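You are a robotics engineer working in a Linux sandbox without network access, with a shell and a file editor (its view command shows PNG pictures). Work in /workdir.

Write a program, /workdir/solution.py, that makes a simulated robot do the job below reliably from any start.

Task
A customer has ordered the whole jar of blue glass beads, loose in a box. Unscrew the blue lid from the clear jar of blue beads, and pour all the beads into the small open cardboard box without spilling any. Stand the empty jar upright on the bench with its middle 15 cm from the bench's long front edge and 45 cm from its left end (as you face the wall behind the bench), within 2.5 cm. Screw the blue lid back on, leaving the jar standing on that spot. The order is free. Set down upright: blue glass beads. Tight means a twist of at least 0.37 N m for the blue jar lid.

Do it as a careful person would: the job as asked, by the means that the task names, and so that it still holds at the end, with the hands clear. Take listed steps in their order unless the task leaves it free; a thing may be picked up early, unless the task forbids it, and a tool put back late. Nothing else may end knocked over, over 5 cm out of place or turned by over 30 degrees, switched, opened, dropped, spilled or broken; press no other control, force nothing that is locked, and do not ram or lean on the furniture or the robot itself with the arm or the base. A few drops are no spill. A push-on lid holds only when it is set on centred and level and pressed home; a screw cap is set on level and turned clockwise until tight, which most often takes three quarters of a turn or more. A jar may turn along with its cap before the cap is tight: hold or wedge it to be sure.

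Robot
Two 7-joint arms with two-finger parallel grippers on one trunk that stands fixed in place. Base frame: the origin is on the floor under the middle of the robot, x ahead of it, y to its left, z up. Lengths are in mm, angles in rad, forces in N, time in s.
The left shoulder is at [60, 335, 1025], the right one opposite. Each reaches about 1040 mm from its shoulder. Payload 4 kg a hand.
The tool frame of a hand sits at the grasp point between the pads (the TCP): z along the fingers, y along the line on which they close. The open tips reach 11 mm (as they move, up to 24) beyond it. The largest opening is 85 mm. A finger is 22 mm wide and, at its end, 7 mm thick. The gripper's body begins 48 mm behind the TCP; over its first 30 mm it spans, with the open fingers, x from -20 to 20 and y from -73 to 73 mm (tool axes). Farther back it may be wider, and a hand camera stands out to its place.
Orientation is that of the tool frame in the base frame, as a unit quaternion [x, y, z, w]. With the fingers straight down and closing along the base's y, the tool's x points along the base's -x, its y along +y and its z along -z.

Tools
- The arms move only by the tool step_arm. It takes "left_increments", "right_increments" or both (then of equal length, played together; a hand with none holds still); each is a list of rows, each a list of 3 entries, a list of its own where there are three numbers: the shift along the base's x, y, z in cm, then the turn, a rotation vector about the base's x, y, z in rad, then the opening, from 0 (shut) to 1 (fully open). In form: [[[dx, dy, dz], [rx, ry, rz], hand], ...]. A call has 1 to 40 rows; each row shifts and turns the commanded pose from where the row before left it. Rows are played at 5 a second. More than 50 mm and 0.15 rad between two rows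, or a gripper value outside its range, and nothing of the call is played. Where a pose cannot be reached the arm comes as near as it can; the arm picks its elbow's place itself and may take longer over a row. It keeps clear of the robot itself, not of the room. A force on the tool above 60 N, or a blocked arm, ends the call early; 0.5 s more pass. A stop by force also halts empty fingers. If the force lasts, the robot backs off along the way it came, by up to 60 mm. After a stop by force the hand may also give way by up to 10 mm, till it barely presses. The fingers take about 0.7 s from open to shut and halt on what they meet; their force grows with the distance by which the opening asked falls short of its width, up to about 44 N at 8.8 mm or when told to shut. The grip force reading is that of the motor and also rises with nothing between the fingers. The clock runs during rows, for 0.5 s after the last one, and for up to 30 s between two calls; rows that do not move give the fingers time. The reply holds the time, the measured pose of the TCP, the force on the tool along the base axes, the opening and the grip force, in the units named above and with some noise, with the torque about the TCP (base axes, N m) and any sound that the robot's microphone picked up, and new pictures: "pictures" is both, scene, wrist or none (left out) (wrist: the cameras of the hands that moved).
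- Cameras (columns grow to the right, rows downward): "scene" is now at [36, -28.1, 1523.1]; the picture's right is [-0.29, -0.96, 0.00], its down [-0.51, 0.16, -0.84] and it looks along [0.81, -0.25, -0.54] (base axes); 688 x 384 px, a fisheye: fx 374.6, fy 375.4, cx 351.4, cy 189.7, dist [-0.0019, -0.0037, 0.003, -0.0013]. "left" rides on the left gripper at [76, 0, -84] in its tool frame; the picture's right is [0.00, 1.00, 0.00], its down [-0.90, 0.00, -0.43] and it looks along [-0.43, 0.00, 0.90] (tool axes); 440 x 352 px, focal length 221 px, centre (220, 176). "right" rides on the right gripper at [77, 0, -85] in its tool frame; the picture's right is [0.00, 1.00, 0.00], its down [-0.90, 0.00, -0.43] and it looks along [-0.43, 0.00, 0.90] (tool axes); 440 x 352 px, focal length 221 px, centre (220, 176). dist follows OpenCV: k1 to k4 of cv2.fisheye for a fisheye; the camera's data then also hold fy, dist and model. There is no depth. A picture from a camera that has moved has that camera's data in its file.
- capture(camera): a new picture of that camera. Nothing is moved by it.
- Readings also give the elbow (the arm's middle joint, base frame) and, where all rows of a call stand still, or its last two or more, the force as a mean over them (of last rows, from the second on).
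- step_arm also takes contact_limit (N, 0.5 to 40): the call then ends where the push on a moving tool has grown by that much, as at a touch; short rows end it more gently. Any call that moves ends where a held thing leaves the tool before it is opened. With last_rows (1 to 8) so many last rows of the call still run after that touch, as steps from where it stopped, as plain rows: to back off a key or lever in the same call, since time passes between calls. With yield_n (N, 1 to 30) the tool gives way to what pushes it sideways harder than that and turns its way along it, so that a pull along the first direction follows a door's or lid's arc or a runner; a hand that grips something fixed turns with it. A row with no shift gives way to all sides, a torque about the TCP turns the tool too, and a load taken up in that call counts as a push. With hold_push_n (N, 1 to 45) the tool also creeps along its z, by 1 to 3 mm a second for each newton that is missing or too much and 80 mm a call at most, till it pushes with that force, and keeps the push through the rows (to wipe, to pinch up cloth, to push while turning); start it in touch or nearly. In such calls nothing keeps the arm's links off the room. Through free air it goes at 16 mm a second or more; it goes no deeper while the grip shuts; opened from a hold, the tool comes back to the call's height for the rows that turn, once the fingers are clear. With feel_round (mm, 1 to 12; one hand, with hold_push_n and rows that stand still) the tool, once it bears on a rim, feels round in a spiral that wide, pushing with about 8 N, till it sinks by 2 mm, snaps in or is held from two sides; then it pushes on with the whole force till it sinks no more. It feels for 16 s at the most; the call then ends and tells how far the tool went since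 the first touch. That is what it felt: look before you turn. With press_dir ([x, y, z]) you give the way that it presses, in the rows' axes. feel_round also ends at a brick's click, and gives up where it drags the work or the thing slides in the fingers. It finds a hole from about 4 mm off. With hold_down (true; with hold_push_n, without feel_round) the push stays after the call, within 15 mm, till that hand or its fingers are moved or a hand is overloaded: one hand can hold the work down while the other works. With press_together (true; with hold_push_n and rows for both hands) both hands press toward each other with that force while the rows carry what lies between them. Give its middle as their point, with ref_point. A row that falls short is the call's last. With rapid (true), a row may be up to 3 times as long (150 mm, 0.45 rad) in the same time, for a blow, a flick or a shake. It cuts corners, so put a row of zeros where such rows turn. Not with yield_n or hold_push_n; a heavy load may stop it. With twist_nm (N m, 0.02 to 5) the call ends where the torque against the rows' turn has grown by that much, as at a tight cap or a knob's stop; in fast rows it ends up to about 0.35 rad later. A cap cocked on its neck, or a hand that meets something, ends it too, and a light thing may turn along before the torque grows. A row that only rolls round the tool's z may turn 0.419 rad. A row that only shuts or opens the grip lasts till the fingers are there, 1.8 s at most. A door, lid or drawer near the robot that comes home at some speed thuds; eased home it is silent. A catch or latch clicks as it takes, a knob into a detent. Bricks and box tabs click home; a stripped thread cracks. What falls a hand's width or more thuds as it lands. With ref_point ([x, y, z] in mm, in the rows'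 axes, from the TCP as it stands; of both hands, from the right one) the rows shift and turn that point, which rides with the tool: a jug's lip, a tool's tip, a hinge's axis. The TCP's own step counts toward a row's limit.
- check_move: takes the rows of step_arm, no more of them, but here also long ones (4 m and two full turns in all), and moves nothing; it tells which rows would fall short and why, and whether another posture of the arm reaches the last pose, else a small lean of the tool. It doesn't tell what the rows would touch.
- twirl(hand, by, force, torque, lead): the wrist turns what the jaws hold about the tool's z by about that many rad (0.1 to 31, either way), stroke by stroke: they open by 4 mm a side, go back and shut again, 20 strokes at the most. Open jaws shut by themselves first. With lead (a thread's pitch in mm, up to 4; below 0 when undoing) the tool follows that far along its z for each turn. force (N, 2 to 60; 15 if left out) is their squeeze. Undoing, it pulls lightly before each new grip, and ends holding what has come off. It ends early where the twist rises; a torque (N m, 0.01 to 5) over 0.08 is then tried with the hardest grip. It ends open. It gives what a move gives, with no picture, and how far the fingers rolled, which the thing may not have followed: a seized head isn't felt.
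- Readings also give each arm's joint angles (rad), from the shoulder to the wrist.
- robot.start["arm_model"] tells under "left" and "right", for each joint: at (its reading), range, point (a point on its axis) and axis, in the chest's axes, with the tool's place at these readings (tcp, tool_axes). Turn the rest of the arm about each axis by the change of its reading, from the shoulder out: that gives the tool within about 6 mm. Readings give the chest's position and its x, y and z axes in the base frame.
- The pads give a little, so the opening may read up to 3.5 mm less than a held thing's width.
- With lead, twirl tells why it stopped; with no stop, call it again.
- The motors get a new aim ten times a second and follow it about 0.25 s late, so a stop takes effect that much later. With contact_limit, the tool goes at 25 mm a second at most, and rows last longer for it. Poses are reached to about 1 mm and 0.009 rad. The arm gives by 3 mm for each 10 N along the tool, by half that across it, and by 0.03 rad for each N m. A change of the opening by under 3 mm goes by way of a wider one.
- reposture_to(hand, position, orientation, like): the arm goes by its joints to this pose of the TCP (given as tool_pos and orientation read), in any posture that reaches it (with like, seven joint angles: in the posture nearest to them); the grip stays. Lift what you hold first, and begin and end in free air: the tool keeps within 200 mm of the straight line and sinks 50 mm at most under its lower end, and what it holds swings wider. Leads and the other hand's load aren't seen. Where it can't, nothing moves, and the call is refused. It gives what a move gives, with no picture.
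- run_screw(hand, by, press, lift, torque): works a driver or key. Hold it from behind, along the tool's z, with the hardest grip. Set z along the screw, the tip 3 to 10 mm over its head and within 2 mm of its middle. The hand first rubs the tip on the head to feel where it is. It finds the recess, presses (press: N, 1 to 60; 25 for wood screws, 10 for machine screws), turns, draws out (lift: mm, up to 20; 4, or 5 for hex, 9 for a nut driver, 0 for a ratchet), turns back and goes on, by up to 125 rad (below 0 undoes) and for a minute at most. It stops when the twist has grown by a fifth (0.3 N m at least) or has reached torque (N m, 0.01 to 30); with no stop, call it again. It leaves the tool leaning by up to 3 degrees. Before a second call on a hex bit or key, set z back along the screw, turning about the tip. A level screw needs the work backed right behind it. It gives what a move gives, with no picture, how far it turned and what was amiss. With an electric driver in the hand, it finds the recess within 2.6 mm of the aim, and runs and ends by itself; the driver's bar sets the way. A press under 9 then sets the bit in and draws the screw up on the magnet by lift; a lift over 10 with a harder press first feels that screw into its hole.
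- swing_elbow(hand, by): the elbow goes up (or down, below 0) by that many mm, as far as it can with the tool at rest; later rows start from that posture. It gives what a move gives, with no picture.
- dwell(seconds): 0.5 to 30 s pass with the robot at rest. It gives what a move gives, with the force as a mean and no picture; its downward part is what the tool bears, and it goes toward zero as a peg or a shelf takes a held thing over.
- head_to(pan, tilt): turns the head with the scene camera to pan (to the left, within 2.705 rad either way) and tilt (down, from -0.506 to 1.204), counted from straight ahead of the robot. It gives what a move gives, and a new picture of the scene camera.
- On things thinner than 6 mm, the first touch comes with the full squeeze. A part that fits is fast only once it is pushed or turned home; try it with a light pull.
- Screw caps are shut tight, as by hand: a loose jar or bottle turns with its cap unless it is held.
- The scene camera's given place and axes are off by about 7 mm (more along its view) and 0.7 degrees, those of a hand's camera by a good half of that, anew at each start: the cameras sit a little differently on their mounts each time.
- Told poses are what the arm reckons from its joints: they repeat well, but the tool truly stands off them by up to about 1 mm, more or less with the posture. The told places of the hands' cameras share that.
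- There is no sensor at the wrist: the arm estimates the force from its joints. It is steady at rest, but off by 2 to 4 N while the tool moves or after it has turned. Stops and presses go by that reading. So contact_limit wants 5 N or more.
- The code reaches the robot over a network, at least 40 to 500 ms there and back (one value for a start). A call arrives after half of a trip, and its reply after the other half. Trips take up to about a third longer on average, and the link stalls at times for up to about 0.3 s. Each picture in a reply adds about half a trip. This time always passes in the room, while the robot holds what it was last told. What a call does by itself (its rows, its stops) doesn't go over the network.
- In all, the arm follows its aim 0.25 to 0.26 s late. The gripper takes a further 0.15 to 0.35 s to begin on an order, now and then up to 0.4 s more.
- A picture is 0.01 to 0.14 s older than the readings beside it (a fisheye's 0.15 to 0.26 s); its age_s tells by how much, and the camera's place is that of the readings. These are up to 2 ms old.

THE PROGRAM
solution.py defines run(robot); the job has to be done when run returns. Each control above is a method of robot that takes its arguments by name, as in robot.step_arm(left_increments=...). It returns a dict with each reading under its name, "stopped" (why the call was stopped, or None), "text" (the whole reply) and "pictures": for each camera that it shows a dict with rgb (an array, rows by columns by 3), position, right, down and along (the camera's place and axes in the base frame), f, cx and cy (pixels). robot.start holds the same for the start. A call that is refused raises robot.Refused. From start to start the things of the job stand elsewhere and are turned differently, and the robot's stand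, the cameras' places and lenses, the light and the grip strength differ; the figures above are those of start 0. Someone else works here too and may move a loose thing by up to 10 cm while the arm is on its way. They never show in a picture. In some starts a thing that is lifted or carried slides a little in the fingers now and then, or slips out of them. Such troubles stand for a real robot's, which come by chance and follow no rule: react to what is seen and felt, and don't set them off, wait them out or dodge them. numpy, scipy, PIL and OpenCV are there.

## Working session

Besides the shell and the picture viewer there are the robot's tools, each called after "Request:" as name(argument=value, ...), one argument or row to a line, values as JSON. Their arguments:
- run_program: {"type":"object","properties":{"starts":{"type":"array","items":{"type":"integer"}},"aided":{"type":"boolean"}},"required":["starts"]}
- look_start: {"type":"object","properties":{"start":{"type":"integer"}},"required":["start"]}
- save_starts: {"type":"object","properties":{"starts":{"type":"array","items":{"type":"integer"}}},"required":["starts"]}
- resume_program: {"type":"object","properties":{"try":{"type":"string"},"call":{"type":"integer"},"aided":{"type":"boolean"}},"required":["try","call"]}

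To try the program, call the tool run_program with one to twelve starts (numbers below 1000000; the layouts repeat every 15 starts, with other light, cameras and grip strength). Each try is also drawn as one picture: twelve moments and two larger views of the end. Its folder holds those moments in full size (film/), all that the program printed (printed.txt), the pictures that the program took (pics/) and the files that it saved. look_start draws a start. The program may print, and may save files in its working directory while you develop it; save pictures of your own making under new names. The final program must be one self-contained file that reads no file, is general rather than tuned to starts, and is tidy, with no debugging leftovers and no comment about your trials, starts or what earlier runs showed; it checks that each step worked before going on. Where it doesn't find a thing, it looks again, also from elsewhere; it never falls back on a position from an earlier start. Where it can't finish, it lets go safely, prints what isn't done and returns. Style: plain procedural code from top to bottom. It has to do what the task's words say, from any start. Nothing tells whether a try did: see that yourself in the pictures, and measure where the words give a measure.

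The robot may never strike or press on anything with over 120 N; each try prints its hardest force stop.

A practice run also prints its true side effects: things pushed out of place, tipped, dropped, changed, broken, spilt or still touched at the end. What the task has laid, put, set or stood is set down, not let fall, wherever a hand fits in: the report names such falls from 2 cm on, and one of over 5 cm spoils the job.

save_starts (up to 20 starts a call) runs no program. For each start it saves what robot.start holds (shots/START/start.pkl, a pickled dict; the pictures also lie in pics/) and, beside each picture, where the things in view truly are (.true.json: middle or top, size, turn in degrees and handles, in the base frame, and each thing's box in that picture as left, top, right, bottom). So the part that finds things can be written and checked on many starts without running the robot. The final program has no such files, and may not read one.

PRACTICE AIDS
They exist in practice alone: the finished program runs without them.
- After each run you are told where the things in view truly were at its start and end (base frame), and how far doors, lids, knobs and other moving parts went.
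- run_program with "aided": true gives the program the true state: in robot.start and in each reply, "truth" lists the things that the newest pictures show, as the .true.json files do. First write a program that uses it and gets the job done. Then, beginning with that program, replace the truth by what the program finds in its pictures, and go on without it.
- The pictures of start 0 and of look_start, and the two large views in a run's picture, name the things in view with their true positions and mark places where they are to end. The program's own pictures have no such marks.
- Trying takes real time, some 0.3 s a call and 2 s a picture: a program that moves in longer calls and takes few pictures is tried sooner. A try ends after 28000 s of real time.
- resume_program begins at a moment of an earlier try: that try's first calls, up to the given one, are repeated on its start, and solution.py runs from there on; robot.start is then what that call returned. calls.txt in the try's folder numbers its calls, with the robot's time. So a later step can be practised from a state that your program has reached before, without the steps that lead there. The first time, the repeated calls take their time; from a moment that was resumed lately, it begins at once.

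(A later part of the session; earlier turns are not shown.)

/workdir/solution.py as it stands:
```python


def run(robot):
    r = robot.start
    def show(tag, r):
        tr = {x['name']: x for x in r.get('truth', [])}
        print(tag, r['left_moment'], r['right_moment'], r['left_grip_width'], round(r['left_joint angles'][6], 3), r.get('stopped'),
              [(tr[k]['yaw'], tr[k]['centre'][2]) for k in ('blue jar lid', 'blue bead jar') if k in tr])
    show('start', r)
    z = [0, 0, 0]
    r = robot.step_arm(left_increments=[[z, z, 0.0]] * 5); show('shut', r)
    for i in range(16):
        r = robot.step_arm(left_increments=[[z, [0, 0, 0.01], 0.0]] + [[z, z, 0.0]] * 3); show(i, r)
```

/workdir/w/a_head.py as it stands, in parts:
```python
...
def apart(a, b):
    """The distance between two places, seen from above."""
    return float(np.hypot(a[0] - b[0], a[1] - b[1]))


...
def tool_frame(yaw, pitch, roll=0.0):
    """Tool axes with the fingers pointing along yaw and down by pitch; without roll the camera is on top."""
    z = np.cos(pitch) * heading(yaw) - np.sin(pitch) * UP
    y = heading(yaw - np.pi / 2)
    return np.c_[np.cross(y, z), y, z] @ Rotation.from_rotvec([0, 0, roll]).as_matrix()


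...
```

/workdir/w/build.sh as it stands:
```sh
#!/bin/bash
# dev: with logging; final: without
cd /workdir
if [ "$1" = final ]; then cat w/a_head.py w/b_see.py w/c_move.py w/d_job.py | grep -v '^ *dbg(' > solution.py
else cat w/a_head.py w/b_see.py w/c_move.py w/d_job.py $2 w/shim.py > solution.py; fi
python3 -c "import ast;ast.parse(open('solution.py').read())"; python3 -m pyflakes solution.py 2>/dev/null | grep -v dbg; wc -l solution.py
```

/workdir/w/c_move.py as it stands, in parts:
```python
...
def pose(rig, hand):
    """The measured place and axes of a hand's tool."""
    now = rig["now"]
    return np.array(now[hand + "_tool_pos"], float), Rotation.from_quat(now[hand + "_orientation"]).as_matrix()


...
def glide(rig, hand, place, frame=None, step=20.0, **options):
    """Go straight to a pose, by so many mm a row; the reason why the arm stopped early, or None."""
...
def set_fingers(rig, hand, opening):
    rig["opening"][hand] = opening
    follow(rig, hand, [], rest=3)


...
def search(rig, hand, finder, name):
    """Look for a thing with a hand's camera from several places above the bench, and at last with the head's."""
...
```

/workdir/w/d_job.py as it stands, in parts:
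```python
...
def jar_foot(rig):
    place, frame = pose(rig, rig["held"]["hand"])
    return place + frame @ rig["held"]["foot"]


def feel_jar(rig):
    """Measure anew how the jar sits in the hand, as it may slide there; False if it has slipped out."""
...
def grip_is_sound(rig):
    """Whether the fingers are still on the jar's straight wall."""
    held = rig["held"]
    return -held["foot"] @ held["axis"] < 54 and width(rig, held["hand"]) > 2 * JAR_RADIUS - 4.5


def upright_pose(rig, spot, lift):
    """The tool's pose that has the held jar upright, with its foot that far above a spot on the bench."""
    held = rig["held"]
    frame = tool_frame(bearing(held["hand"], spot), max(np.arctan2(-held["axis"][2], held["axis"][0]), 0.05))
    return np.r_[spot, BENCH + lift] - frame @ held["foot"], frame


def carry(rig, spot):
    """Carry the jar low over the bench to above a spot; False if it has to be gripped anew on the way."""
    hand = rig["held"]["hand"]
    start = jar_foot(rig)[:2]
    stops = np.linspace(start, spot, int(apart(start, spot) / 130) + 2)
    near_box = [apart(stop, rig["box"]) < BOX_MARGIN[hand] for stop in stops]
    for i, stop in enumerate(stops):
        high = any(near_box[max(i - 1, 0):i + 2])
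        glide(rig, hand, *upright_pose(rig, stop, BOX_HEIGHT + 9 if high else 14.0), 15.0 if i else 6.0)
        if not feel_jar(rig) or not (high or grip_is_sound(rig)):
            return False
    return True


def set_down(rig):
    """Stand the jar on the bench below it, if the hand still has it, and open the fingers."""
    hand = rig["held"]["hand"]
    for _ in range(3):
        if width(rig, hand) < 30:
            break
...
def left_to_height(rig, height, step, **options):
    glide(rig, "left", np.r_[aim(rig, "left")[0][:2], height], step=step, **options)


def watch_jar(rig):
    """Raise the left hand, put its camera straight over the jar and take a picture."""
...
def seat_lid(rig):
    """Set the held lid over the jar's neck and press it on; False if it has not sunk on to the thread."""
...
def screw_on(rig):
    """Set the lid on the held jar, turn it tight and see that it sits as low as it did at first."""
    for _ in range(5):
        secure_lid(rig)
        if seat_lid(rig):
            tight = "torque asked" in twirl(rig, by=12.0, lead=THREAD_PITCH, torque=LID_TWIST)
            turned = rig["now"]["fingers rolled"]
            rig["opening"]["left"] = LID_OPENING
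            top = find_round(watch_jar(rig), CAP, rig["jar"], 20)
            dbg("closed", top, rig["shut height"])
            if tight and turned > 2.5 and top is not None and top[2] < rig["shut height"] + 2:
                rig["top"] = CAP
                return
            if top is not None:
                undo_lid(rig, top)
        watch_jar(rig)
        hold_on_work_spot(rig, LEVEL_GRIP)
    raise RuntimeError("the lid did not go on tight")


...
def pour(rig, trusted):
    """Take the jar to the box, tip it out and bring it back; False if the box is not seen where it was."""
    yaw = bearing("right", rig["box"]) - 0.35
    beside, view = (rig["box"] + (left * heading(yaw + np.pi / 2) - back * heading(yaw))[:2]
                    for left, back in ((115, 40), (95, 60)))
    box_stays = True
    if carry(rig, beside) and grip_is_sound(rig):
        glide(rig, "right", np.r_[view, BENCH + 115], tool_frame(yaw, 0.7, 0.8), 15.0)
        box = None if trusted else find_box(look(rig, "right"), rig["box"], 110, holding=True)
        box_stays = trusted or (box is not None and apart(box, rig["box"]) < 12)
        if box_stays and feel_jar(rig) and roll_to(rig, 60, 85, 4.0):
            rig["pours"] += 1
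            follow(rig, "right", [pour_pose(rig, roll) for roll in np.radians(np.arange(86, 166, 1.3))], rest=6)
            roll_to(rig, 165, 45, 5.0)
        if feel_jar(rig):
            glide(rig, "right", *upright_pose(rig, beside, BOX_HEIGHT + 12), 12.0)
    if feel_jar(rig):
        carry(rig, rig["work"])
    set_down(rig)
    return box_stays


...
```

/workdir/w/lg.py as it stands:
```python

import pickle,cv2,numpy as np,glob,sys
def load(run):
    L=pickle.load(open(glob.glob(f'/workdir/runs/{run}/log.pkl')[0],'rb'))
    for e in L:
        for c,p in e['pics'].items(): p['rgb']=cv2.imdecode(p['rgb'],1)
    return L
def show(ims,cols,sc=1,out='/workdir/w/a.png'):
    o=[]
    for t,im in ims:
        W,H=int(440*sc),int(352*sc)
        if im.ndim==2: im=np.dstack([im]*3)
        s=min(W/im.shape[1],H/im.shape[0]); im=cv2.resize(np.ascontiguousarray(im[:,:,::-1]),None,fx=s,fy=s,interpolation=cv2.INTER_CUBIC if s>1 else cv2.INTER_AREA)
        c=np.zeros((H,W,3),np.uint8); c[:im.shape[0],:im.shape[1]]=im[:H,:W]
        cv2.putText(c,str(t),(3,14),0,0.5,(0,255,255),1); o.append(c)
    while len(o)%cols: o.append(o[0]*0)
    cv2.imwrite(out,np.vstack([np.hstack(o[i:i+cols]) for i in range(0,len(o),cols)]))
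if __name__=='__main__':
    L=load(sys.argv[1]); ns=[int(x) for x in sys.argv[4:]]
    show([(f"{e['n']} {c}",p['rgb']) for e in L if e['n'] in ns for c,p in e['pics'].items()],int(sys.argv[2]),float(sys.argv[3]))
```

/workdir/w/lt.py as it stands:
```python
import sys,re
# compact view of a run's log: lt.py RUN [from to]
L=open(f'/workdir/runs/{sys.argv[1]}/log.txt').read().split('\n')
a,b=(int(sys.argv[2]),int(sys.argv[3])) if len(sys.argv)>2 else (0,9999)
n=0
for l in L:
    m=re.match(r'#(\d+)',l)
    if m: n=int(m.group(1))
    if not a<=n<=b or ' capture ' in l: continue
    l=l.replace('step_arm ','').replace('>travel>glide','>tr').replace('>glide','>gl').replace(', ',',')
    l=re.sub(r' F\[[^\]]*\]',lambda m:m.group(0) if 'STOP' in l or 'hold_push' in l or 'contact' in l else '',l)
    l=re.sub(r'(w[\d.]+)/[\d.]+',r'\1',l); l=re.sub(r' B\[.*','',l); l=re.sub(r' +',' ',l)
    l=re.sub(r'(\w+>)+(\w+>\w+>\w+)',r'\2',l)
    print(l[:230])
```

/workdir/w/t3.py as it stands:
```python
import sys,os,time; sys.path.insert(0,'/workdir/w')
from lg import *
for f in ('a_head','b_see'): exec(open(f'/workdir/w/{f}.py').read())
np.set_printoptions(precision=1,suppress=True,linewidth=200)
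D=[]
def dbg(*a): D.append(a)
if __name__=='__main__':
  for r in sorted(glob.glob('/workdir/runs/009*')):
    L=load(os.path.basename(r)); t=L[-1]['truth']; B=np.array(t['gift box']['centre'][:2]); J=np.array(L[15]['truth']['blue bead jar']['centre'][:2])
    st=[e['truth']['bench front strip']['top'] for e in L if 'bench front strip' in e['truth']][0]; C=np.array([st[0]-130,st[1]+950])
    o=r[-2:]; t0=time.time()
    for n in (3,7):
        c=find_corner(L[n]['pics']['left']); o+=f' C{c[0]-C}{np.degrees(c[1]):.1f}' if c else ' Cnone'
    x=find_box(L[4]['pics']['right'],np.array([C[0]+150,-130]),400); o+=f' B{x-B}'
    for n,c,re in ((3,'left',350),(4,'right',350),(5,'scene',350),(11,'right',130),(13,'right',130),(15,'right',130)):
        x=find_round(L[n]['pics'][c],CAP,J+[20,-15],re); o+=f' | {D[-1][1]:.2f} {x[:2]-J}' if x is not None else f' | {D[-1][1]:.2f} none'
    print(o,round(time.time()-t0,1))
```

Request:
resume_program(
  try="012_start39",
  call=132,
  aided=true,
)

```text
start 39: the program ran to its end; ended at 298 s after 17 calls; force stops 0; side effects: jar blue is still touched; jar blue/cap is still touched; picture: runs/013_start39/film.png
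truly, at the start (base frame, mm): blue bead jar middle [697.0, 94.0, 806.0], turned 173.0 degrees; gift box middle [727.0, -96.0, 775.0], turned -113.0 degrees; bench front strip top [730.0, -400.0, 760.0], turned -90.0 degrees; blue jar lid middle [697.0, 94.0, 849.0], turned 173.0 degrees
truly, at the end (base frame, mm): blue bead jar middle [694.0, 288.0, 807.0], turned 180.0 degrees; gift box middle [727.0, -96.0, 775.0], turned -113.0 degrees; bench front strip top [730.0, -400.0, 760.0], turned -90.0 degrees; blue jar lid middle [694.0, 288.0, 849.0], turned 98.0 degrees; grimy narrow bangle middle [915.0, 180.0, 765.0], turned -90.0 degrees; measuring jug middle [925.0, 430.0, 818.0], turned -110.0 degrees; grimy silver ring middle [900.0, 100.0, 764.0], turned -90.0 degrees; cleaner start button middle [985.0, 290.0, 809.0], slid to -0.0 (shut 0.0, open 2.0); bead stacking peg middle [900.0, 5.0, 817.0], turned -90.0 degrees; ultrasonic cleaner middle [1062.0, 320.0, 821.0], turned -90.0 degrees; cleaner lid middle [1079.0, 320.0, 886.0], turned to -0.0 degrees (shut 0.0, open 105.0); spinner bowl middle [1020.0, 70.0, 802.0], turned to -0.0 degrees (shut 0.0, open 360.0); bead spinner middle [1020.0, 70.0, 768.0], turned -90.0 degrees
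truly, parts that move: spinner bowl turns from 0 (shut) to 360 (open) degrees: -0 at the start, -0 to -0 on the way, -0 at the end; findings box lid turns from 0 (shut) to 150 (open) degrees: 150 at the start, 150 to 150 on the way, 150 at the end; cleaner lid turns from 0 (shut) to 105 (open) degrees: -0 at the start, -0 to -0 on the way, -0 at the end; cleaner start button slides from 0 (shut) to 2 (open) mm: -0 at the start, -0 to -0 on the way, -0 at the end
start [0.38, -0.23, 0.02] [0.14, -0.12, -0.24] 69.7 0.058 the twist at the wrist rose to the torque asked for [(90.0, 849.0), (178.0, 807.0)]
shut [0.3, -0.2, 0.03] [0.12, -0.25, -0.31] 46.7 0.058 None [(90.0, 849.0), (178.0, 807.0)]
0 [0.31, -0.15, -0.17] [0.25, -0.02, 0.15] 46.7 0.052 None [(90.0, 849.0), (179.0, 807.0)]
1 [0.19, -0.12, -0.23] [0.14, -0.1, 0.22] 46.7 0.049 None [(90.0, 849.0), (179.0, 807.0)]
2 [0.3, -0.1, -0.33] [0.22, -0.14, 0.28] 46.7 0.044 None [(91.0, 849.0), (179.0, 807.0)]
3 [0.27, -0.11, -0.43] [0.25, -0.17, 0.37] 46.7 0.04 None [(91.0, 849.0), (179.0, 807.0)]
4 [0.32, -0.1, -0.56] [0.19, -0.22, 0.53] 46.7 0.033 None [(91.0, 849.0), (179.0, 807.0)]
5 [0.31, -0.07, -0.54] [0.19, -0.15, 0.54] 46.7 0.024 None [(92.0, 849.0), (180.0, 807.0)]
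6 [0.37, -0.05, -0.57] [0.22, -0.17, 0.54] 46.7 0.016 None [(92.0, 849.0), (180.0, 807.0)]
7 [0.36, 0.0, -0.54] [0.14, -0.15, 0.48] 46.7 0.007 None [(93.0, 849.0), (180.0, 807.0)]
8 [0.38, 0.01, -0.56] [0.19, -0.15, 0.49] 46.7 -0.002 None [(93.0, 849.0), (180.0, 807.0)]
9 [0.38, 0.06, -0.58] [0.2, -0.14, 0.49] 46.7 -0.016 None [(94.0, 849.0), (180.0, 807.0)]
10 [0.41, 0.05, -0.6] [0.2, -0.12, 0.5] 46.7 -0.021 None [(95.0, 849.0), (180.0, 807.0)]
11 [0.43, 0.04, -0.63] [0.25, -0.12, 0.47] 46.7 -0.03 None [(95.0, 849.0), (180.0, 807.0)]
12 [0.42, -0.05, -0.63] [0.23, -0.08, 0.48] 46.7 -0.038 None [(96.0, 849.0), (180.0, 807.0)]
13 [0.42, -0.02, -0.64] [0.21, -0.08, 0.53] 46.7 -0.047 None [(96.0, 849.0), (180.0, 807.0)]
14 [0.44, -0.04, -0.68] [0.2, -0.08, 0.53] 46.7 -0.056 None [(97.0, 849.0), (180.0, 807.0)]
15 [0.45, -0.12, -0.63] [0.21, -0.12, 0.52] 46.7 -0.07 None [(98.0, 849.0), (180.0, 807.0)]
```

```bash
cd /workdir/w; python3 - <<'E'
def sub(f,a,b):
    s=open(f).read(); assert s.count(a)==1,(f,a,s.count(a)); open(f,'w').write(s.replace(a,b))
sub('d_job.py','''    """Carry the jar low over the bench to above a spot; False if it has to be gripped anew on the way."""
    hand = rig["held"]["hand"]
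    start = jar_foot(rig)[:2]
    stops = np.linspace(start, spot, int(apart(start, spot) / 130) + 2)
    near_box = [apart(stop, rig["box"]) < BOX_MARGIN[hand] for stop in stops]
    for i, stop in enumerate(stops):
        high = any(near_box[max(i - 1, 0):i + 2])
        glide(rig, hand, *upright_pose(rig, stop, BOX_HEIGHT + 9 if high else 14.0), 15.0 if i else 6.0)
        if not feel_jar(rig) or not (high or grip_is_sound(rig)):
            return False
    return True
''','''    """Carry the jar low over the bench to above a spot; False if it has to be gripped anew on the way.

    A jar that has slid in the fingers is taken only so far that it can be set down clear of the box.
    """
    hand = rig["held"]["hand"]
    start = jar_foot(rig)[:2]
    stops = np.linspace(start, spot, int(apart(start, spot) / 130) + 2)
    near_box = [apart(stop, rig["box"]) < BOX_MARGIN[hand] for stop in stops]
    leaving = apart(spot, rig["box"]) > apart(start, rig["box"])
    for i, stop in enumerate(stops):
        if not (grip_is_sound(rig) or (leaving and near_box[max(i - 1, 0)])):
            return False
        high = any(near_box[max(i - 1, 0):i + 2])
        glide(rig, hand, *upright_pose(rig, stop, BOX_HEIGHT + 9 if high else 14.0), 15.0 if i else 6.0)
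        if not feel_jar(rig):
            return False
    return grip_is_sound(rig)
''')
sub('d_job.py','''    if carry(rig, beside) and grip_is_sound(rig):
''','''    if carry(rig, beside):
''')
sub('d_job.py','''        if seat_lid(rig):
            tight''','''        if seat_lid(rig):
            if pose(rig, "left")[0][2] < rig["shut height"] + LID_GRIP:
                set_fingers(rig, "left", LID_OPENING)
                left_to_height(rig, rig["shut height"] + LID_GRIP + THREAD_PITCH, 3.0)
            tight''')
E
cat > t7.py <<'E'
import re,glob,numpy as np
for r in sorted(glob.glob('/workdir/runs/*/log.txt')):
    prev={}; out=[]
    for l in open(r):
        m=re.match(r'#(\d+)',l)
        if not m: continue
        for k in 'JB':
            q=re.search(' '+k+r'\[(-?\d+), (-?\d+), (-?\d+)\]',l)
            if q:
                p=np.array(q.groups(),float)
                w=re.search(r' w([\d.]+)/',l)
                if k in prev and np.hypot(*(p-prev[k])[:2])>8 and (k=='B' or not re.search('carry|pour|roll|set_down',l)): out.append((m.group(1),k,p-prev[k]))
                prev[k]=p
    print(r.split('/')[-2],out[:4]) if out else None
E
python3 t7.py; ls -d ../runs/* | wc -l
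```

```text
37
```

```bash
cd /workdir; cat > w/x_inject.py <<'E'


# ---------------------------------------------------------------- fault injection (development only)
PLAN = {719: 'A C', 826: 'D F', 734: 'E B', 697: 'G H', 767: 'I J', 881: 'K L'}
_todo = set()
def _once(k):
    if k in _todo:
        _todo.discard(k); dbg('INJECT', k); print('INJECT', k); return True
_survey = survey
def survey(rig):
    x = [t for t in rig['robot'].start['truth'] if t['name'] == 'blue bead jar'][0]['centre'][0]
    _todo.update(PLAN.get(int(x), '').split())
    _survey(rig)
    if _once('A'): rig['jar'] = rig['jar'] + [60, 75]
_sight_box = sight_box
def sight_box(rig):
    r = _sight_box(rig)
    if _once('C'): rig['box'] = rig['box'] + [30, 85]
    if _once('L'): rig['box'] = rig['box'] + [15, -20]
    if _once('D'):
        rig['robot'].step_arm(left_increments=[[[0, 0, 0], [0, 0, 0], 0.8]] * 4 + [[[0, 0, 3], [0, 0, 0], 0.8]] * 2 + [[[0, 0, 0], [0, 0, 0], 0.0]] * 5)
    return r
_pour_pose = pour_pose
def pour_pose(rig, roll):
    return _pour_pose(rig, min(roll, np.radians(108)) if 'F' in _todo else roll)
_beads = beads_seen
def beads_seen(p, ring):
    _once('F'); return _beads(p, ring)
def _lose(rig):
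    h = rig['held']['hand']; z = [0, 0, 0]
    rig['now'] = rig['robot'].step_arm(**{h + '_increments': [[z, z, 0.75]] * 4 + [[[0, 0, 2], z, 0.75]] * 4 + [[z, z, 0.0]] * 6})
_feel = feel_jar
_count = {'right': 0, 'left': 0}
def feel_jar(rig):
    h = rig['held']['hand']; _count[h] += 1
    if h == 'right' and _count[h] == 3 and _once('E'): _lose(rig)
    if h == 'right' and _count[h] == 14 and _once('J'): _lose(rig)
    if h == 'left' and _count[h] == 2 and _once('I'): _lose(rig)
    return _feel(rig)
_there = jar_is_there
def jar_is_there(rig, hand, tol):
    r = _there(rig, hand, tol)
    if tol == 40 and hand == 'left' and _once('B'): rig['jar'] = rig['jar'] + [-30, -80]
    if tol == 40 and hand == 'right' and _once('K'): rig['jar'] = rig['jar'] + [-55, 20]
    return r
_fetch = fetch_jar
def fetch_jar(rig):
    _fetch(rig)
    if _once('G'):
        rig['work'] = rig['work'] + [20, 45]
_seat = seat_lid
def seat_lid(rig):
    if _once('H'):
        z = [0, 0, 0]
        watch_jar(rig)
        rig['now'] = rig['robot'].step_arm(left_increments=[[z, z, 0.8]] * 4 + [[z, z, 0.0]] * 6)
    return _seat(rig)
E
w/build.sh dev w/x_inject.py
```

```text
1035 solution.py
```

Request:
run_program(
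  starts=[51,52,53,54,56,57],
  aided=true,
)

```text
start 51: the program ran to its end; ended at 421 s after 213 calls; force stops 0; side effects: none; picture: runs/014_start51/film.png
truly, at the start (base frame, mm): blue bead jar middle [719.0, 147.0, 806.0], turned -36.0 degrees; gift box middle [762.0, -266.0, 775.0], turned 8.0 degrees; bench front strip top [780.0, -300.0, 760.0], turned -90.0 degrees; blue jar lid middle [719.0, 147.0, 849.0], turned -36.0 degrees
truly, at the end (base frame, mm): blue bead jar middle [803.0, 194.0, 806.0], turned -40.0 degrees; gift box middle [762.0, -266.0, 775.0], turned 8.0 degrees; bench front strip top [780.0, -300.0, 760.0], turned -90.0 degrees; blue jar lid middle [803.0, 194.0, 849.0], turned 51.0 degrees
truly, parts that move: cleaner start button slides from 0 (shut) to 2 (open) mm: -0 at the start, -0 to -0 on the way, -0 at the end; spinner bowl turns from 0 (shut) to 360 (open) degrees: -0 at the start, -0 to -0 on the way, -0 at the end; findings box lid turns from 0 (shut) to 150 (open) degrees: 150 at the start, 150 to 150 on the way, 150 at the end; cleaner lid turns from 0 (shut) to 105 (open) degrees: -0 at the start, -0 to -0 on the way, -0 at the end
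INJECT A
INJECT C
Done: the jar is poured out into the box, closed and on its spot.

start 52: the program ran to its end; ended at 480 s after 229 calls; force stops 0; side effects: none; picture: runs/014_start52/film.png
truly, at the start (base frame, mm): blue bead jar middle [826.0, 228.0, 806.0], turned 85.0 degrees; gift box middle [835.0, -169.0, 775.0], turned -144.0 degrees; bench front strip top [830.0, -300.0, 760.0], turned -90.0 degrees
truly, at the end (base frame, mm): blue bead jar middle [850.0, 196.0, 806.0], turned 78.0 degrees; gift box middle [835.0, -169.0, 775.0], turned -144.0 degrees; bench front strip top [830.0, -300.0, 760.0], turned -90.0 degrees; blue jar lid middle [850.0, 196.0, 849.0], turned 171.0 degrees
truly, parts that move: spinner bowl turns from 0 (shut) to 360 (open) degrees: -0 at the start, -0 to -0 on the way, -0 at the end; findings box lid turns from 0 (shut) to 150 (open) degrees: 150 at the start, 150 to 150 on the way, 150 at the end; cleaner start button slides from 0 (shut) to 2 (open) mm: -0 at the start, -0 to -0 on the way, -0 at the end; cleaner lid turns from 0 (shut) to 105 (open) degrees: -0 at the start, -0 to -0 on the way, -0 at the end
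INJECT D
INJECT F
Done: the jar is poured out into the box, closed and on its spot.

start 53: the program ran to its end; ended at 285 s after 160 calls; force stops 0; side effects: none; picture: runs/014_start53/film.png
truly, at the start (base frame, mm): blue bead jar middle [734.0, 77.0, 806.0], turned 52.0 degrees; gift box middle [751.0, -148.0, 775.0], turned -163.0 degrees; bench front strip top [780.0, -350.0, 760.0], turned -90.0 degrees; blue jar lid middle [734.0, 77.0, 849.0], turned 52.0 degrees
truly, at the end (base frame, mm): blue bead jar middle [742.0, 292.0, 806.0], turned 67.0 degrees; gift box middle [751.0, -148.0, 775.0], turned -163.0 degrees; bench front strip top [780.0, -350.0, 760.0], turned -90.0 degrees; blue jar lid middle [727.0, 450.0, 767.0], turned 71.0 degrees; measuring jug middle [975.0, 480.0, 818.0], turned -110.0 degrees; grimy silver ring middle [950.0, 150.0, 764.0], turned -90.0 degrees; grimy narrow bangle middle [965.0, 230.0, 765.0], turned -90.0 degrees; cleaner start button middle [1035.0, 340.0, 809.0], slid to -0.0 (shut 0.0, open 2.0); bead stacking peg middle [950.0, 55.0, 817.0], turned -90.0 degrees; ultrasonic cleaner middle [1112.0, 370.0, 821.0], turned -90.0 degrees; cleaner lid middle [1129.0, 370.0, 886.0], turned to -0.0 degrees (shut 0.0, open 105.0); spinner bowl middle [1070.0, 120.0, 802.0], turned to -0.0 degrees (shut 0.0, open 360.0); bead spinner middle [1070.0, 120.0, 768.0], turned -90.0 degrees
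truly, parts that move: spinner bowl turns from 0 (shut) to 360 (open) degrees: -0 at the start, -0 to -0 on the way, -0 at the end; findings box lid turns from 0 (shut) to 150 (open) degrees: 150 at the start, 150 to 150 on the way, 150 at the end; cleaner start button slides from 0 (shut) to 2 (open) mm: -0 at the start, -0 to -0 on the way, -0 at the end; cleaner lid turns from 0 (shut) to 105 (open) degrees: -0 at the start, -0 to -0 on the way, -0 at the end
INJECT B
INJECT E
Stopped: row 1 steps farther than a row can; nothing moved. Not done: pour the beads into the box; screw the lid back on; stand the jar on its spot.

start 54: the program ran to its end; ended at 354 s after 209 calls; force stops 0; side effects: none; picture: runs/014_start54/film.png
truly, at the start (base frame, mm): blue bead jar middle [697.0, 94.0, 806.0], turned 173.0 degrees; gift box middle [727.0, -96.0, 775.0], turned -113.0 degrees; bench front strip top [730.0, -400.0, 760.0], turned -90.0 degrees; blue jar lid middle [697.0, 94.0, 849.0], turned 173.0 degrees
truly, at the end (base frame, mm): blue bead jar middle [752.0, 101.0, 806.0], turned 161.0 degrees; gift box middle [727.0, -96.0, 775.0], turned -113.0 degrees; bench front strip top [730.0, -400.0, 760.0], turned -90.0 degrees; blue jar lid middle [752.0, 101.0, 849.0], turned 71.0 degrees
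truly, parts that move: cleaner start button slides from 0 (shut) to 2 (open) mm: -0 at the start, -0 to -0 on the way, -0 at the end; spinner bowl turns from 0 (shut) to 360 (open) degrees: -0 at the start, -0 to -0 on the way, -0 at the end; findings box lid turns from 0 (shut) to 150 (open) degrees: 150 at the start, 150 to 150 on the way, 150 at the end; cleaner lid turns from 0 (shut) to 105 (open) degrees: -0 at the start, -0 to -0 on the way, -0 at the end
INJECT G
INJECT H
Done: the jar is poured out into the box, closed and on its spot.

start 56: the program ran to its end; ended at 354 s after 186 calls; force stops 0; side effects: none; picture: runs/014_start56/film.png
truly, at the start (base frame, mm): blue bead jar middle [767.0, 124.0, 806.0], turned -150.0 degrees; gift box middle [702.0, -136.0, 775.0], turned 110.0 degrees; bench front strip top [730.0, -300.0, 760.0], turned -90.0 degrees; blue jar lid middle [767.0, 124.0, 849.0], turned -150.0 degrees
truly, at the end (base frame, mm): blue bead jar middle [749.0, 198.0, 806.0], turned -159.0 degrees; gift box middle [702.0, -136.0, 775.0], turned 110.0 degrees; bench front strip top [730.0, -300.0, 760.0], turned -90.0 degrees; blue jar lid middle [749.0, 198.0, 849.0], turned 121.0 degrees
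truly, parts that move: spinner bowl turns from 0 (shut) to 360 (open) degrees: -0 at the start, -0 to -0 on the way, -0 at the end; findings box lid turns from 0 (shut) to 150 (open) degrees: 150 at the start, 150 to 150 on the way, 150 at the end; cleaner start button slides from 0 (shut) to 2 (open) mm: -0 at the start, -0 to -0 on the way, -0 at the end; cleaner lid turns from 0 (shut) to 105 (open) degrees: -0 at the start, -0 to -0 on the way, -0 at the end
INJECT I
INJECT J
Done: the jar is poured out into the box, closed and on its spot.

start 57: the program ran to its end; ended at 438 s after 216 calls; force stops 0; side effects: none; picture: runs/014_start57/film.png
truly, at the start (base frame, mm): blue bead jar middle [881.0, 130.0, 806.0], turned -120.0 degrees; gift box middle [771.0, -219.0, 775.0], turned 131.0 degrees; bench front strip top [830.0, -400.0, 760.0], turned -90.0 degrees
truly, at the end (base frame, mm): blue bead jar middle [845.0, 97.0, 806.0], turned -137.0 degrees; gift box middle [771.0, -219.0, 775.0], turned 131.0 degrees; bench front strip top [830.0, -400.0, 760.0], turned -90.0 degrees
truly, parts that move: spinner bowl turns from 0 (shut) to 360 (open) degrees: -0 at the start, -0 to -0 on the way, -0 at the end; findings box lid turns from 0 (shut) to 150 (open) degrees: 150 at the start, 150 to 150 on the way, 150 at the end; cleaner start button slides from 0 (shut) to 2 (open) mm: -0 at the start, -0 to -0 on the way, -0 at the end; cleaner lid turns from 0 (shut) to 105 (open) degrees: -0 at the start, -0 to -0 on the way, -0 at the end
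INJECT L
INJECT K
Done: the jar is poured out into the box, closed and on its spot.
```

```bash
cd /workdir; n=$(grep -n 'INJECT E' runs/014_start53/log.txt | cut -d: -f1); sed -n "$((n-3)),\$p" runs/014_start53/log.txt | grep -m1 '^#' | cut -c1-20; python3 w/lt.py 014_start53 88 175 | grep -v '^ fit' | cut -c1-170 | tail -95
```

```text
#94 181.3 step_arm e
#88 174.1 hold_on_work_spot>grip_jar>set_fingers | r [742.2,285.5,804.3] w55.1 J[743,286,807]/69/0 L[727,450,781]/71/0
 trim right [1.01 1.09 0.65]
#90 175.8 pour>carry>gl | r [742.0,286.7,818.5] w55.1 J[743,287,821]/69/0 L[727,450,781]/71/0
 held [-43.65 -0.12 10.2 ] [ 56.41 0.09 -10.07]
#92 178.6 pour>carry>gl | r [735.5,181.0,844.2] w55.1 J[736,182,847]/64/1 L[727,450,781]/71/0
 held [-43.31 -0.12 10.11] [ 56.41 0.09 -10.07]
#94 181.3 pour>carry>gl | r [727.6,74.9,844.2] w55.1 J[729,75,847]/58/0 L[727,450,781]/71/0
 INJECT E
#95 186.5 carry>feel_jar>_lose | r [727.7,75.0,924.2] w0.0 J[728,75,806]/57/0 L[727,450,781]/71/0
#96 188.5 set_down>release>set_fingers | r [727.7,74.9,924.2] w85.3 J[728,75,806]/57/0 L[727,450,781]/71/0
#97 191.9 sight_box>sight_box>tr | r [625.3,-183.7,970.0] w85.3 J[728,75,806]/57/0 L[727,450,781]/71/0
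 box 0.6346661 [ 752.15 -148.96]
#99 195.2 bring_jar>grip_jar>tr | r [660.2,122.5,895.6] w85.3 J[728,75,806]/57/0 L[727,450,781]/71/0
 jar [728.88 75.83] [737.77 182.44]
#101 197.0 bring_jar>grip_jar>tr | r [645.5,23.7,896.3] w85.3 J[728,75,806]/57/0 L[727,450,781]/71/0
 jar [728.73 75.3 ] [728.88 75.83]
#103 198.9 bring_jar>grip_jar>tr | r [679.6,44.6,838.5] w85.3 J[728,75,806]/57/0 L[727,450,781]/71/0
 jar [728.87 75.48] [728.73 75.3 ]
#105 200.7 bring_jar>grip_jar>tr | r [704.9,61.1,820.5] w85.3 J[728,75,806]/57/0 L[727,450,781]/71/0
 jar [728.52 75.42] [728.87 75.48]
#107 202.5 bring_jar>grip_jar>tr | r [726.5,74.4,805.3] w85.3 J[728,75,806]/57/0 L[727,450,781]/71/0
 jar [728.57 75.44] [728.52 75.42]
#109 205.1 bring_jar>grip_jar>set_fingers | r [726.5,74.2,805.8] w55.1 J[728,75,806]/57/0 L[727,450,781]/71/0
 trim right [0.99 1.35 0.7 ]
#111 207.6 bring_jar>carry>gl | r [727.2,74.4,845.0] w55.1 J[729,75,846]/57/0 L[727,450,781]/71/0
 held [-38.48 0.04 24.76] [ 49.81 -0.03 -28.32]
#113 210.4 bring_jar>carry>gl | r [733.9,181.4,844.6] w55.1 J[735,182,845]/63/0 L[727,450,781]/71/0
 held [-38.69 0.04 24.38] [ 49.81 -0.03 -28.32]
#115 213.2 bring_jar>carry>gl | r [741.6,288.7,820.4] w55.1 J[743,290,821]/68/0 L[727,450,781]/71/0
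 held [-38.96 0.04 24.55] [ 49.81 -0.03 -28.32]
#117 214.9 bring_jar>set_down>gl contact_limit=10 | r [742.6,289.0,806.0] F[0.4,-0.1,1.6] w55.1 J[744,290,807]/68/0 L[727,450,781]/71/0
 held [-38.43 0.04 24.71] [ 49.81 -0.03 -28.32]
#119 217.1 set_down>release>set_fingers | r [742.2,288.6,805.3] w85.3 J[744,290,806]/68/0 L[727,450,781]/71/0
 jar [744.6 290.29] [744.53 290.84]
#121 219.5 hold_on_work_spot>grip_jar>tr | r [743.7,289.6,804.4] w85.3 J[744,290,806]/68/0 L[727,450,781]/71/0
 jar [744.77 290.71] [744.6 290.29]
#123 221.6 hold_on_work_spot>grip_jar>set_fingers | r [743.5,289.6,805.3] w55.1 J[744,290,806]/68/0 L[727,450,781]/71/0
 trim right [0.83 1.3 0.75]
#125 223.3 pour>carry>gl | r [744.4,289.5,819.7] w55.1 J[745,290,821]/68/0 L[727,450,781]/71/0
 held [-43.19 0.22 13.75] [ 55.14 -0.16 -15.58]
#127 226.0 pour>carry>gl | r [736.2,182.2,844.6] w55.1 J[737,183,846]/63/0 L[727,450,781]/71/0
 held [-43.18 0.22 14.28] [ 55.14 -0.16 -15.58]
#129 228.8 pour>carry>gl | r [729.1,75.5,844.3] w55.1 J[730,76,846]/57/0 L[727,450,781]/71/0
 held [-43.27 0.22 14.09] [ 55.14 -0.16 -15.58]
#131 229.9 pour>carry>gl | r [728.5,67.7,844.9] w55.1 J[729,68,846]/57/0 L[727,450,781]/71/0
 held [-43.07 0.22 14.35] [ 55.14 -0.16 -15.58]
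#133 233.7 empty_jar>pour>gl | r [701.7,-49.4,875.9] w55.1 J[702,-51,876]/2/46 L[727,450,781]/71/0
 box 0.49416927 [ 750.94 -147.72]
 held [-44.77 0.22 13.49] [ 55.14 -0.16 -15.58]
#136 236.1 pour>roll_to>gl | r [739.1,-84.8,844.7] w55.1 J[740,-87,845]/15/57 L[727,450,781]/71/0
#137 238.3 empty_jar>pour>roll_to | r [749.6,-84.3,839.8] w55.1 J[750,-86,839]/3/79 L[727,450,781]/71/0
 held [-44.92 0.22 13.72] [ 55.14 -0.16 -15.58]
#139 247.4 empty_jar>pour | r [771.7,-109.4,847.5] w55.1 J[771,-110,845]/-13/121 L[727,450,781]/71/0
#140 253.7 empty_jar>pour | r [783.9,-123.0,876.7] w55.1 J[784,-124,874]/-12/129 L[727,450,781]/71/0
#141 254.5 pour>roll_to>gl | r [783.9,-123.0,876.7] w55.1 J[784,-124,874]/-12/129 L[727,450,781]/71/0
 held [-44.92 0.22 13.72] [ 55.14 -0.16 -15.58]
#143 261.0 let_go>carry>gl | r [799.7,-92.6,846.3] w55.1 J[800,-92,848]/44/0 L[727,450,781]/71/0
 held [-43.32 0.22 13.85] [ 55.14 -0.16 -15.58]
#145 263.9 let_go>carry>gl | r [780.7,36.2,844.1] w55.1 J[781,37,845]/53/0 L[727,450,781]/71/0
 held [-43.27 0.22 14.05] [ 55.14 -0.16 -15.58]
#147 266.9 let_go>carry>gl | r [761.3,163.2,843.4] w55.1 J[762,164,845]/61/0 L[727,450,781]/71/0
 held [-43.11 0.22 13.9 ] [ 55.14 -0.16 -15.58]
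#149 269.9 let_go>carry>gl | r [740.7,290.1,843.7] w55.1 J[741,291,845]/68/0 L[727,450,781]/71/0
 held [-43.37 0.22 14.52] [ 55.14 -0.16 -15.58]
#151 272.7 let_go>set_down>gl contact_limit=10 | r [739.8,291.1,805.5] F[0.7,-0.1,-0.7] w55.1 J[740,292,807]/68/0 L[727,450,781]/71/0
 held [-43.33 0.22 14.16] [ 55.14 -0.16 -15.58]
#153 274.8 set_down>release>set_fingers | r [740.9,291.4,804.6] w84.7 J[742,292,806]/67/0 L[727,450,781]/71/0
#154 276.6 let_go>withdraw>tr | r [697.8,252.8,843.1] w84.7 J[742,292,806]/67/0 L[727,450,781]/71/0
#155 278.2 let_go>withdraw>tr | r [668.5,226.9,896.2] w84.7 J[742,292,806]/67/0 L[727,450,781]/71/0
#156 279.8 lay_lid_down>left_to_height>gl contact_limit=6 | l [727.9,450.2,784.3] F[-1.9,-0.1,-0.7] w46.7 J[742,292,806]/67/0 L[727,450,769]/71/0
#157 281.5 let_go>lay_lid_down>set_fingers | l [727.9,450.2,784.3] w67.6 J[742,292,806]/67/0 L[727,450,767]/71/0
#158 283.7 let_go>gl | l [727.7,449.9,910.3] w67.6 J[742,292,806]/67/0 L[727,450,767]/71/0
#159 284.7 let_go>gl | r [669.0,228.2,910.0] w84.7 J[742,292,806]/67/0 L[727,450,767]/71/0
```

```bash
cd /workdir/w; cat > t8.py <<'E'
from t3 import *
run=sys.argv[1]; a,b=int(sys.argv[2]),int(sys.argv[3]); h=sys.argv[4] if len(sys.argv)>4 else 'right'
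L=load(run); last=None
for e in L:
    r=e['r']
    if a<=e['n']<=b and h+'_orientation' in r:
        q=np.array(r[h+'_joint angles'])
        if last is not None and np.abs(q-last).max()<0.01: continue
        last=q
        F=Rotation.from_quat(r[h+'_orientation']).as_matrix()
        yaw=np.arctan2(F[1,2],F[0,2]); pitch=-np.arcsin(F[2,2]); R=tool_frame(yaw,pitch).T@F; roll=np.arctan2(R[1,0],R[0,0])
        print(e['n'],e['where'].split('>')[-3:][0][:12],np.array(r[h+'_tool_pos']).round(0),np.degrees([yaw,pitch,roll]).round(0),' '.join(f'{x:.2f}' for x in q),np.array(r[h+'_elbow']).round(0),r['text'].split('\n')[-1][:80] if 'fell' in r['text'] or 'short' in r['text'] else '')
E
python3 t8.py 014_start53 78 143; echo; python3 t8.py 012_start38 72 120; python3 - <<'E'
import pickle
s=pickle.load(open('/workdir/shots/0/start.pkl','rb')) if __import__('os').path.exists('/workdir/shots/0/start.pkl') else None
if s: print([j['range'] for j in s['arm_model']['right']['joints']] if 'joints' in s['arm_model']['right'] else s['arm_model']['right'].keys())
E
```

```text
78 sight_box [ 623. -184.  971.] [16. 48.  0.] 0.04 0.38 -0.26 1.96 0.71 0.12 -0.67 [ 213. -329. 1417.] 
80 grip_jar [671. 219. 897.] [42. 43.  0.] 0.59 0.94 -0.29 1.23 0.82 0.24 -0.66 [ 345. -147. 1275.] 
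82 grip_jar [700. 246. 839.] [42. 30. -0.] 0.93 1.12 0.39 1.29 0.50 -0.35 -0.78 [ 293.  -31. 1207.] 
84 grip_jar [722. 266. 822.] [42. 30. -0.] 0.88 1.19 0.33 1.13 0.54 -0.28 -0.80 [ 314.  -32. 1178.] 
86 grip_jar [742. 286. 804.] [42. 10. -0.] 1.02 1.47 0.67 1.08 -0.07 -0.68 -0.63 [ 285.   23. 1064.] 
90 pour [742. 287. 818.] [42. 10. -0.] 1.02 1.44 0.67 1.10 -0.05 -0.68 -0.64 [ 284.   22. 1076.] 
92 pour [736. 181. 844.] [38. 10. -0.] 1.02 1.32 0.68 1.46 -0.03 -0.90 -0.64 [ 280.   14. 1127.] 
94 pour [728.  75. 844.] [31. 10. -0.] 0.98 1.28 0.71 1.71 -0.05 -1.09 -0.67 [ 289.    3. 1141.] 
95 carry [728.  75. 924.] [32. 10. -0.] 1.00 1.10 0.74 1.77 0.07 -0.99 -0.68 [ 269.  -17. 1212.] 
97 sight_box [ 625. -184.  970.] [15. 48.  0.] -0.12 0.41 -0.48 1.95 1.13 0.20 -1.05 [ 225. -355. 1411.] 
99 grip_jar [660. 122. 896.] [37. 43.  0.] 0.52 0.80 -0.21 1.54 1.71 0.11 -1.62 [ 324. -185. 1319.] 
101 grip_jar [646.  24. 896.] [31. 43. -0.] 0.18 0.76 -0.55 1.79 2.17 0.35 -1.95 [ 343. -283. 1333.] 
103 grip_jar [680.  45. 838.] [32. 30.  0.] 0.04 1.13 -0.81 1.81 2.76 0.79 -2.19 [ 439. -323. 1209.] 
105 grip_jar [705.  61. 820.] [32. 30.  0.] 0.07 1.19 -0.80 1.70 2.76 0.74 -2.15 [ 448. -310. 1186.] 
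107 grip_jar [726.  74. 805.] [32. 30.  0.] 0.11 1.23 -0.77 1.59 2.76 0.69 -2.15 [ 454. -295. 1169.] 
111 bring_jar [727.  74. 845.] [32. 30.  0.] 0.10 1.15 -0.78 1.60 2.67 0.65 -2.11 [ 440. -298. 1203.] 
113 bring_jar [734. 181. 845.] [37. 29. -0.] 0.30 1.19 -0.70 1.33 2.53 0.48 -1.99 [ 434. -220. 1183.] 
115 bring_jar [742. 289. 820.] [42. 29.  0.] 0.54 1.31 -0.53 0.95 2.28 0.26 -1.83 [ 412. -128. 1136.] 
117 bring_jar [743. 289. 806.] [42. 29.  0.] 0.53 1.34 -0.55 0.94 2.32 0.27 -1.84 [ 416. -129. 1123.] 
121 grip_jar [744. 290. 804.] [42. 16.  0.] 0.34 1.66 -1.19 1.02 3.06 0.59 -1.82 [ 459. -199.  996.] head pan, tilt: [0.091, 1.157]
125 pour [744. 290. 820.] [42. 16. -0.] 0.34 1.62 -1.18 1.03 3.02 0.58 -1.80 [ 460. -201. 1009.] 
127 pour [736. 182. 845.] [38. 16. -0.] 0.11 1.56 -1.19 1.41 3.03 0.81 -1.82 [ 479. -293. 1037.] 
129 pour [729.  76. 844.] [31. 16. -0.] -0.11 1.65 -1.32 1.67 3.06 0.99 -1.67 [ 476. -387.  999.] 
131 pour [728.  68. 845.] [31. 16. -0.] -0.12 1.61 -1.27 1.68 3.06 0.99 -1.74 [ 477. -388. 1016.] head pan, tilt: [0.091, 1.157]
133 empty_jar [702. -49. 876.] [-5. 40. 46.] 0.01 1.56 -1.68 1.61 2.43 1.75 -2.37 [ 481. -340. 1034.] 
136 pour [739. -85. 845.] [15. 24. 60.] -0.32 1.77 -1.57 1.84 2.88 1.31 -2.44 [ 449. -471.  947.] 
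137 empty_jar [750. -84. 840.] [15. 24. 85.] -0.30 1.90 -1.72 1.81 2.93 1.33 -2.69 [ 438. -460.  893.] 
139 empty_jar [ 772. -109.  848.] [ 16.  22. 134.] -0.22 2.20 -2.18 1.78 3.03 1.31 -3.06 [ 392. -419.  781.] 
140 empty_jar [ 784. -123.  877.] [ 19.  23. 147.] -0.19 2.20 -2.36 1.76 2.91 1.31 -3.07 [ 395. -410.  782.] 
143 let_go [800. -93. 846.] [18. 16.  0.] -0.36 1.65 -1.33 1.69 3.06 1.00 -1.67 [ 450. -486.  998.] 

73 grip_jar [668. 226. 896.] [43. 43.  0.] 0.61 0.94 -0.27 1.23 0.83 0.22 -0.67 [ 342. -142. 1274.] 
75 grip_jar [696. 253. 839.] [43. 30.  0.] 0.94 1.12 0.39 1.28 0.51 -0.34 -0.80 [ 290.  -28. 1207.] 
77 grip_jar [718. 273. 821.] [43. 30. -0.] 0.89 1.20 0.33 1.12 0.55 -0.27 -0.81 [ 312.  -29. 1177.] 
79 grip_jar [739. 292. 804.] [43. 10.  0.] 1.02 1.46 0.65 1.07 -0.07 -0.68 -0.62 [ 286.   23. 1066.] 
81 hold_on_work [739. 292. 804.] [42. 10.  0.] 1.03 1.47 0.67 1.07 -0.07 -0.68 -0.64 [ 283.   25. 1064.] 
83 pour [739. 291. 818.] [43. 10.  0.] 1.03 1.44 0.67 1.09 -0.05 -0.67 -0.65 [ 282.   24. 1076.] 
85 pour [733. 184. 843.] [38. 10.  0.] 1.02 1.31 0.68 1.46 -0.02 -0.89 -0.66 [ 278.   14. 1130.] 
87 pour [726.  77. 843.] [32. 11.  0.] 0.99 1.27 0.71 1.72 -0.04 -1.07 -0.68 [ 288.    3. 1144.] 
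89 pour [718. -31. 842.] [25. 10.  0.] 0.93 1.28 0.74 1.92 -0.07 -1.24 -0.71 [ 309.  -11. 1140.] 
91 empty_jar [698. -47. 874.] [-5. 40. 46.] 1.15 0.97 0.89 1.67 -0.81 0.09 -0.90 [ 209.  -13. 1259.] 
94 pour [727. -83. 843.] [15. 24. 60.] 0.53 0.95 0.17 1.91 -0.12 -0.84 -1.16 [ 358. -162. 1269.] 
95 empty_jar [739. -82. 838.] [15. 24. 85.] 0.40 0.96 -0.00 1.87 -0.17 -0.85 -1.42 [ 381. -200. 1264.] 
97 empty_jar [ 760. -108.  846.] [ 15.  21. 137.] 0.08 1.04 -0.37 1.84 -0.14 -0.94 -2.01 [ 421. -306. 1240.] 
98 empty_jar [ 762. -132.  870.] [ 15.  14. 165.] -0.10 1.11 -0.56 1.88 -0.04 -1.10 -2.36 [ 434. -373. 1213.] 
100 empty_jar [722. -90. 847.] [15. 24. 45.] 0.57 0.94 0.25 1.94 -0.07 -0.85 -0.99 [ 349. -150. 1272.] 
103 empty_jar [719. -30. 845.] [25. 10.  0.] 0.80 1.19 0.55 1.91 -0.04 -1.24 -0.52 [ 337.  -52. 1178.] 
107 pour [725.  76. 843.] [32. 11.  0.] 0.88 1.21 0.52 1.71 -0.03 -1.08 -0.48 [ 317.  -31. 1172.] 
109 pour [732. 182. 842.] [38. 11.  0.] 0.93 1.26 0.50 1.46 -0.01 -0.90 -0.48 [ 305.  -12. 1152.] 
111 pour [738. 289. 817.] [43. 10.  0.] 0.95 1.40 0.48 1.10 -0.03 -0.69 -0.47 [ 306.    4. 1095.] 
113 pour [739. 289. 804.] [43. 10.  0.] 0.95 1.42 0.48 1.07 -0.04 -0.69 -0.46 [ 309.    4. 1083.] 
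116 grip_jar [743. 291. 816.] [43. -0.  0.] 0.94 1.52 0.50 1.01 -0.20 -0.87 -0.38 [ 311.    7. 1044.] 
dict_keys(['at', 'range', 'point', 'axis', 'slides', 'tcp', 'tool_axes'])
```

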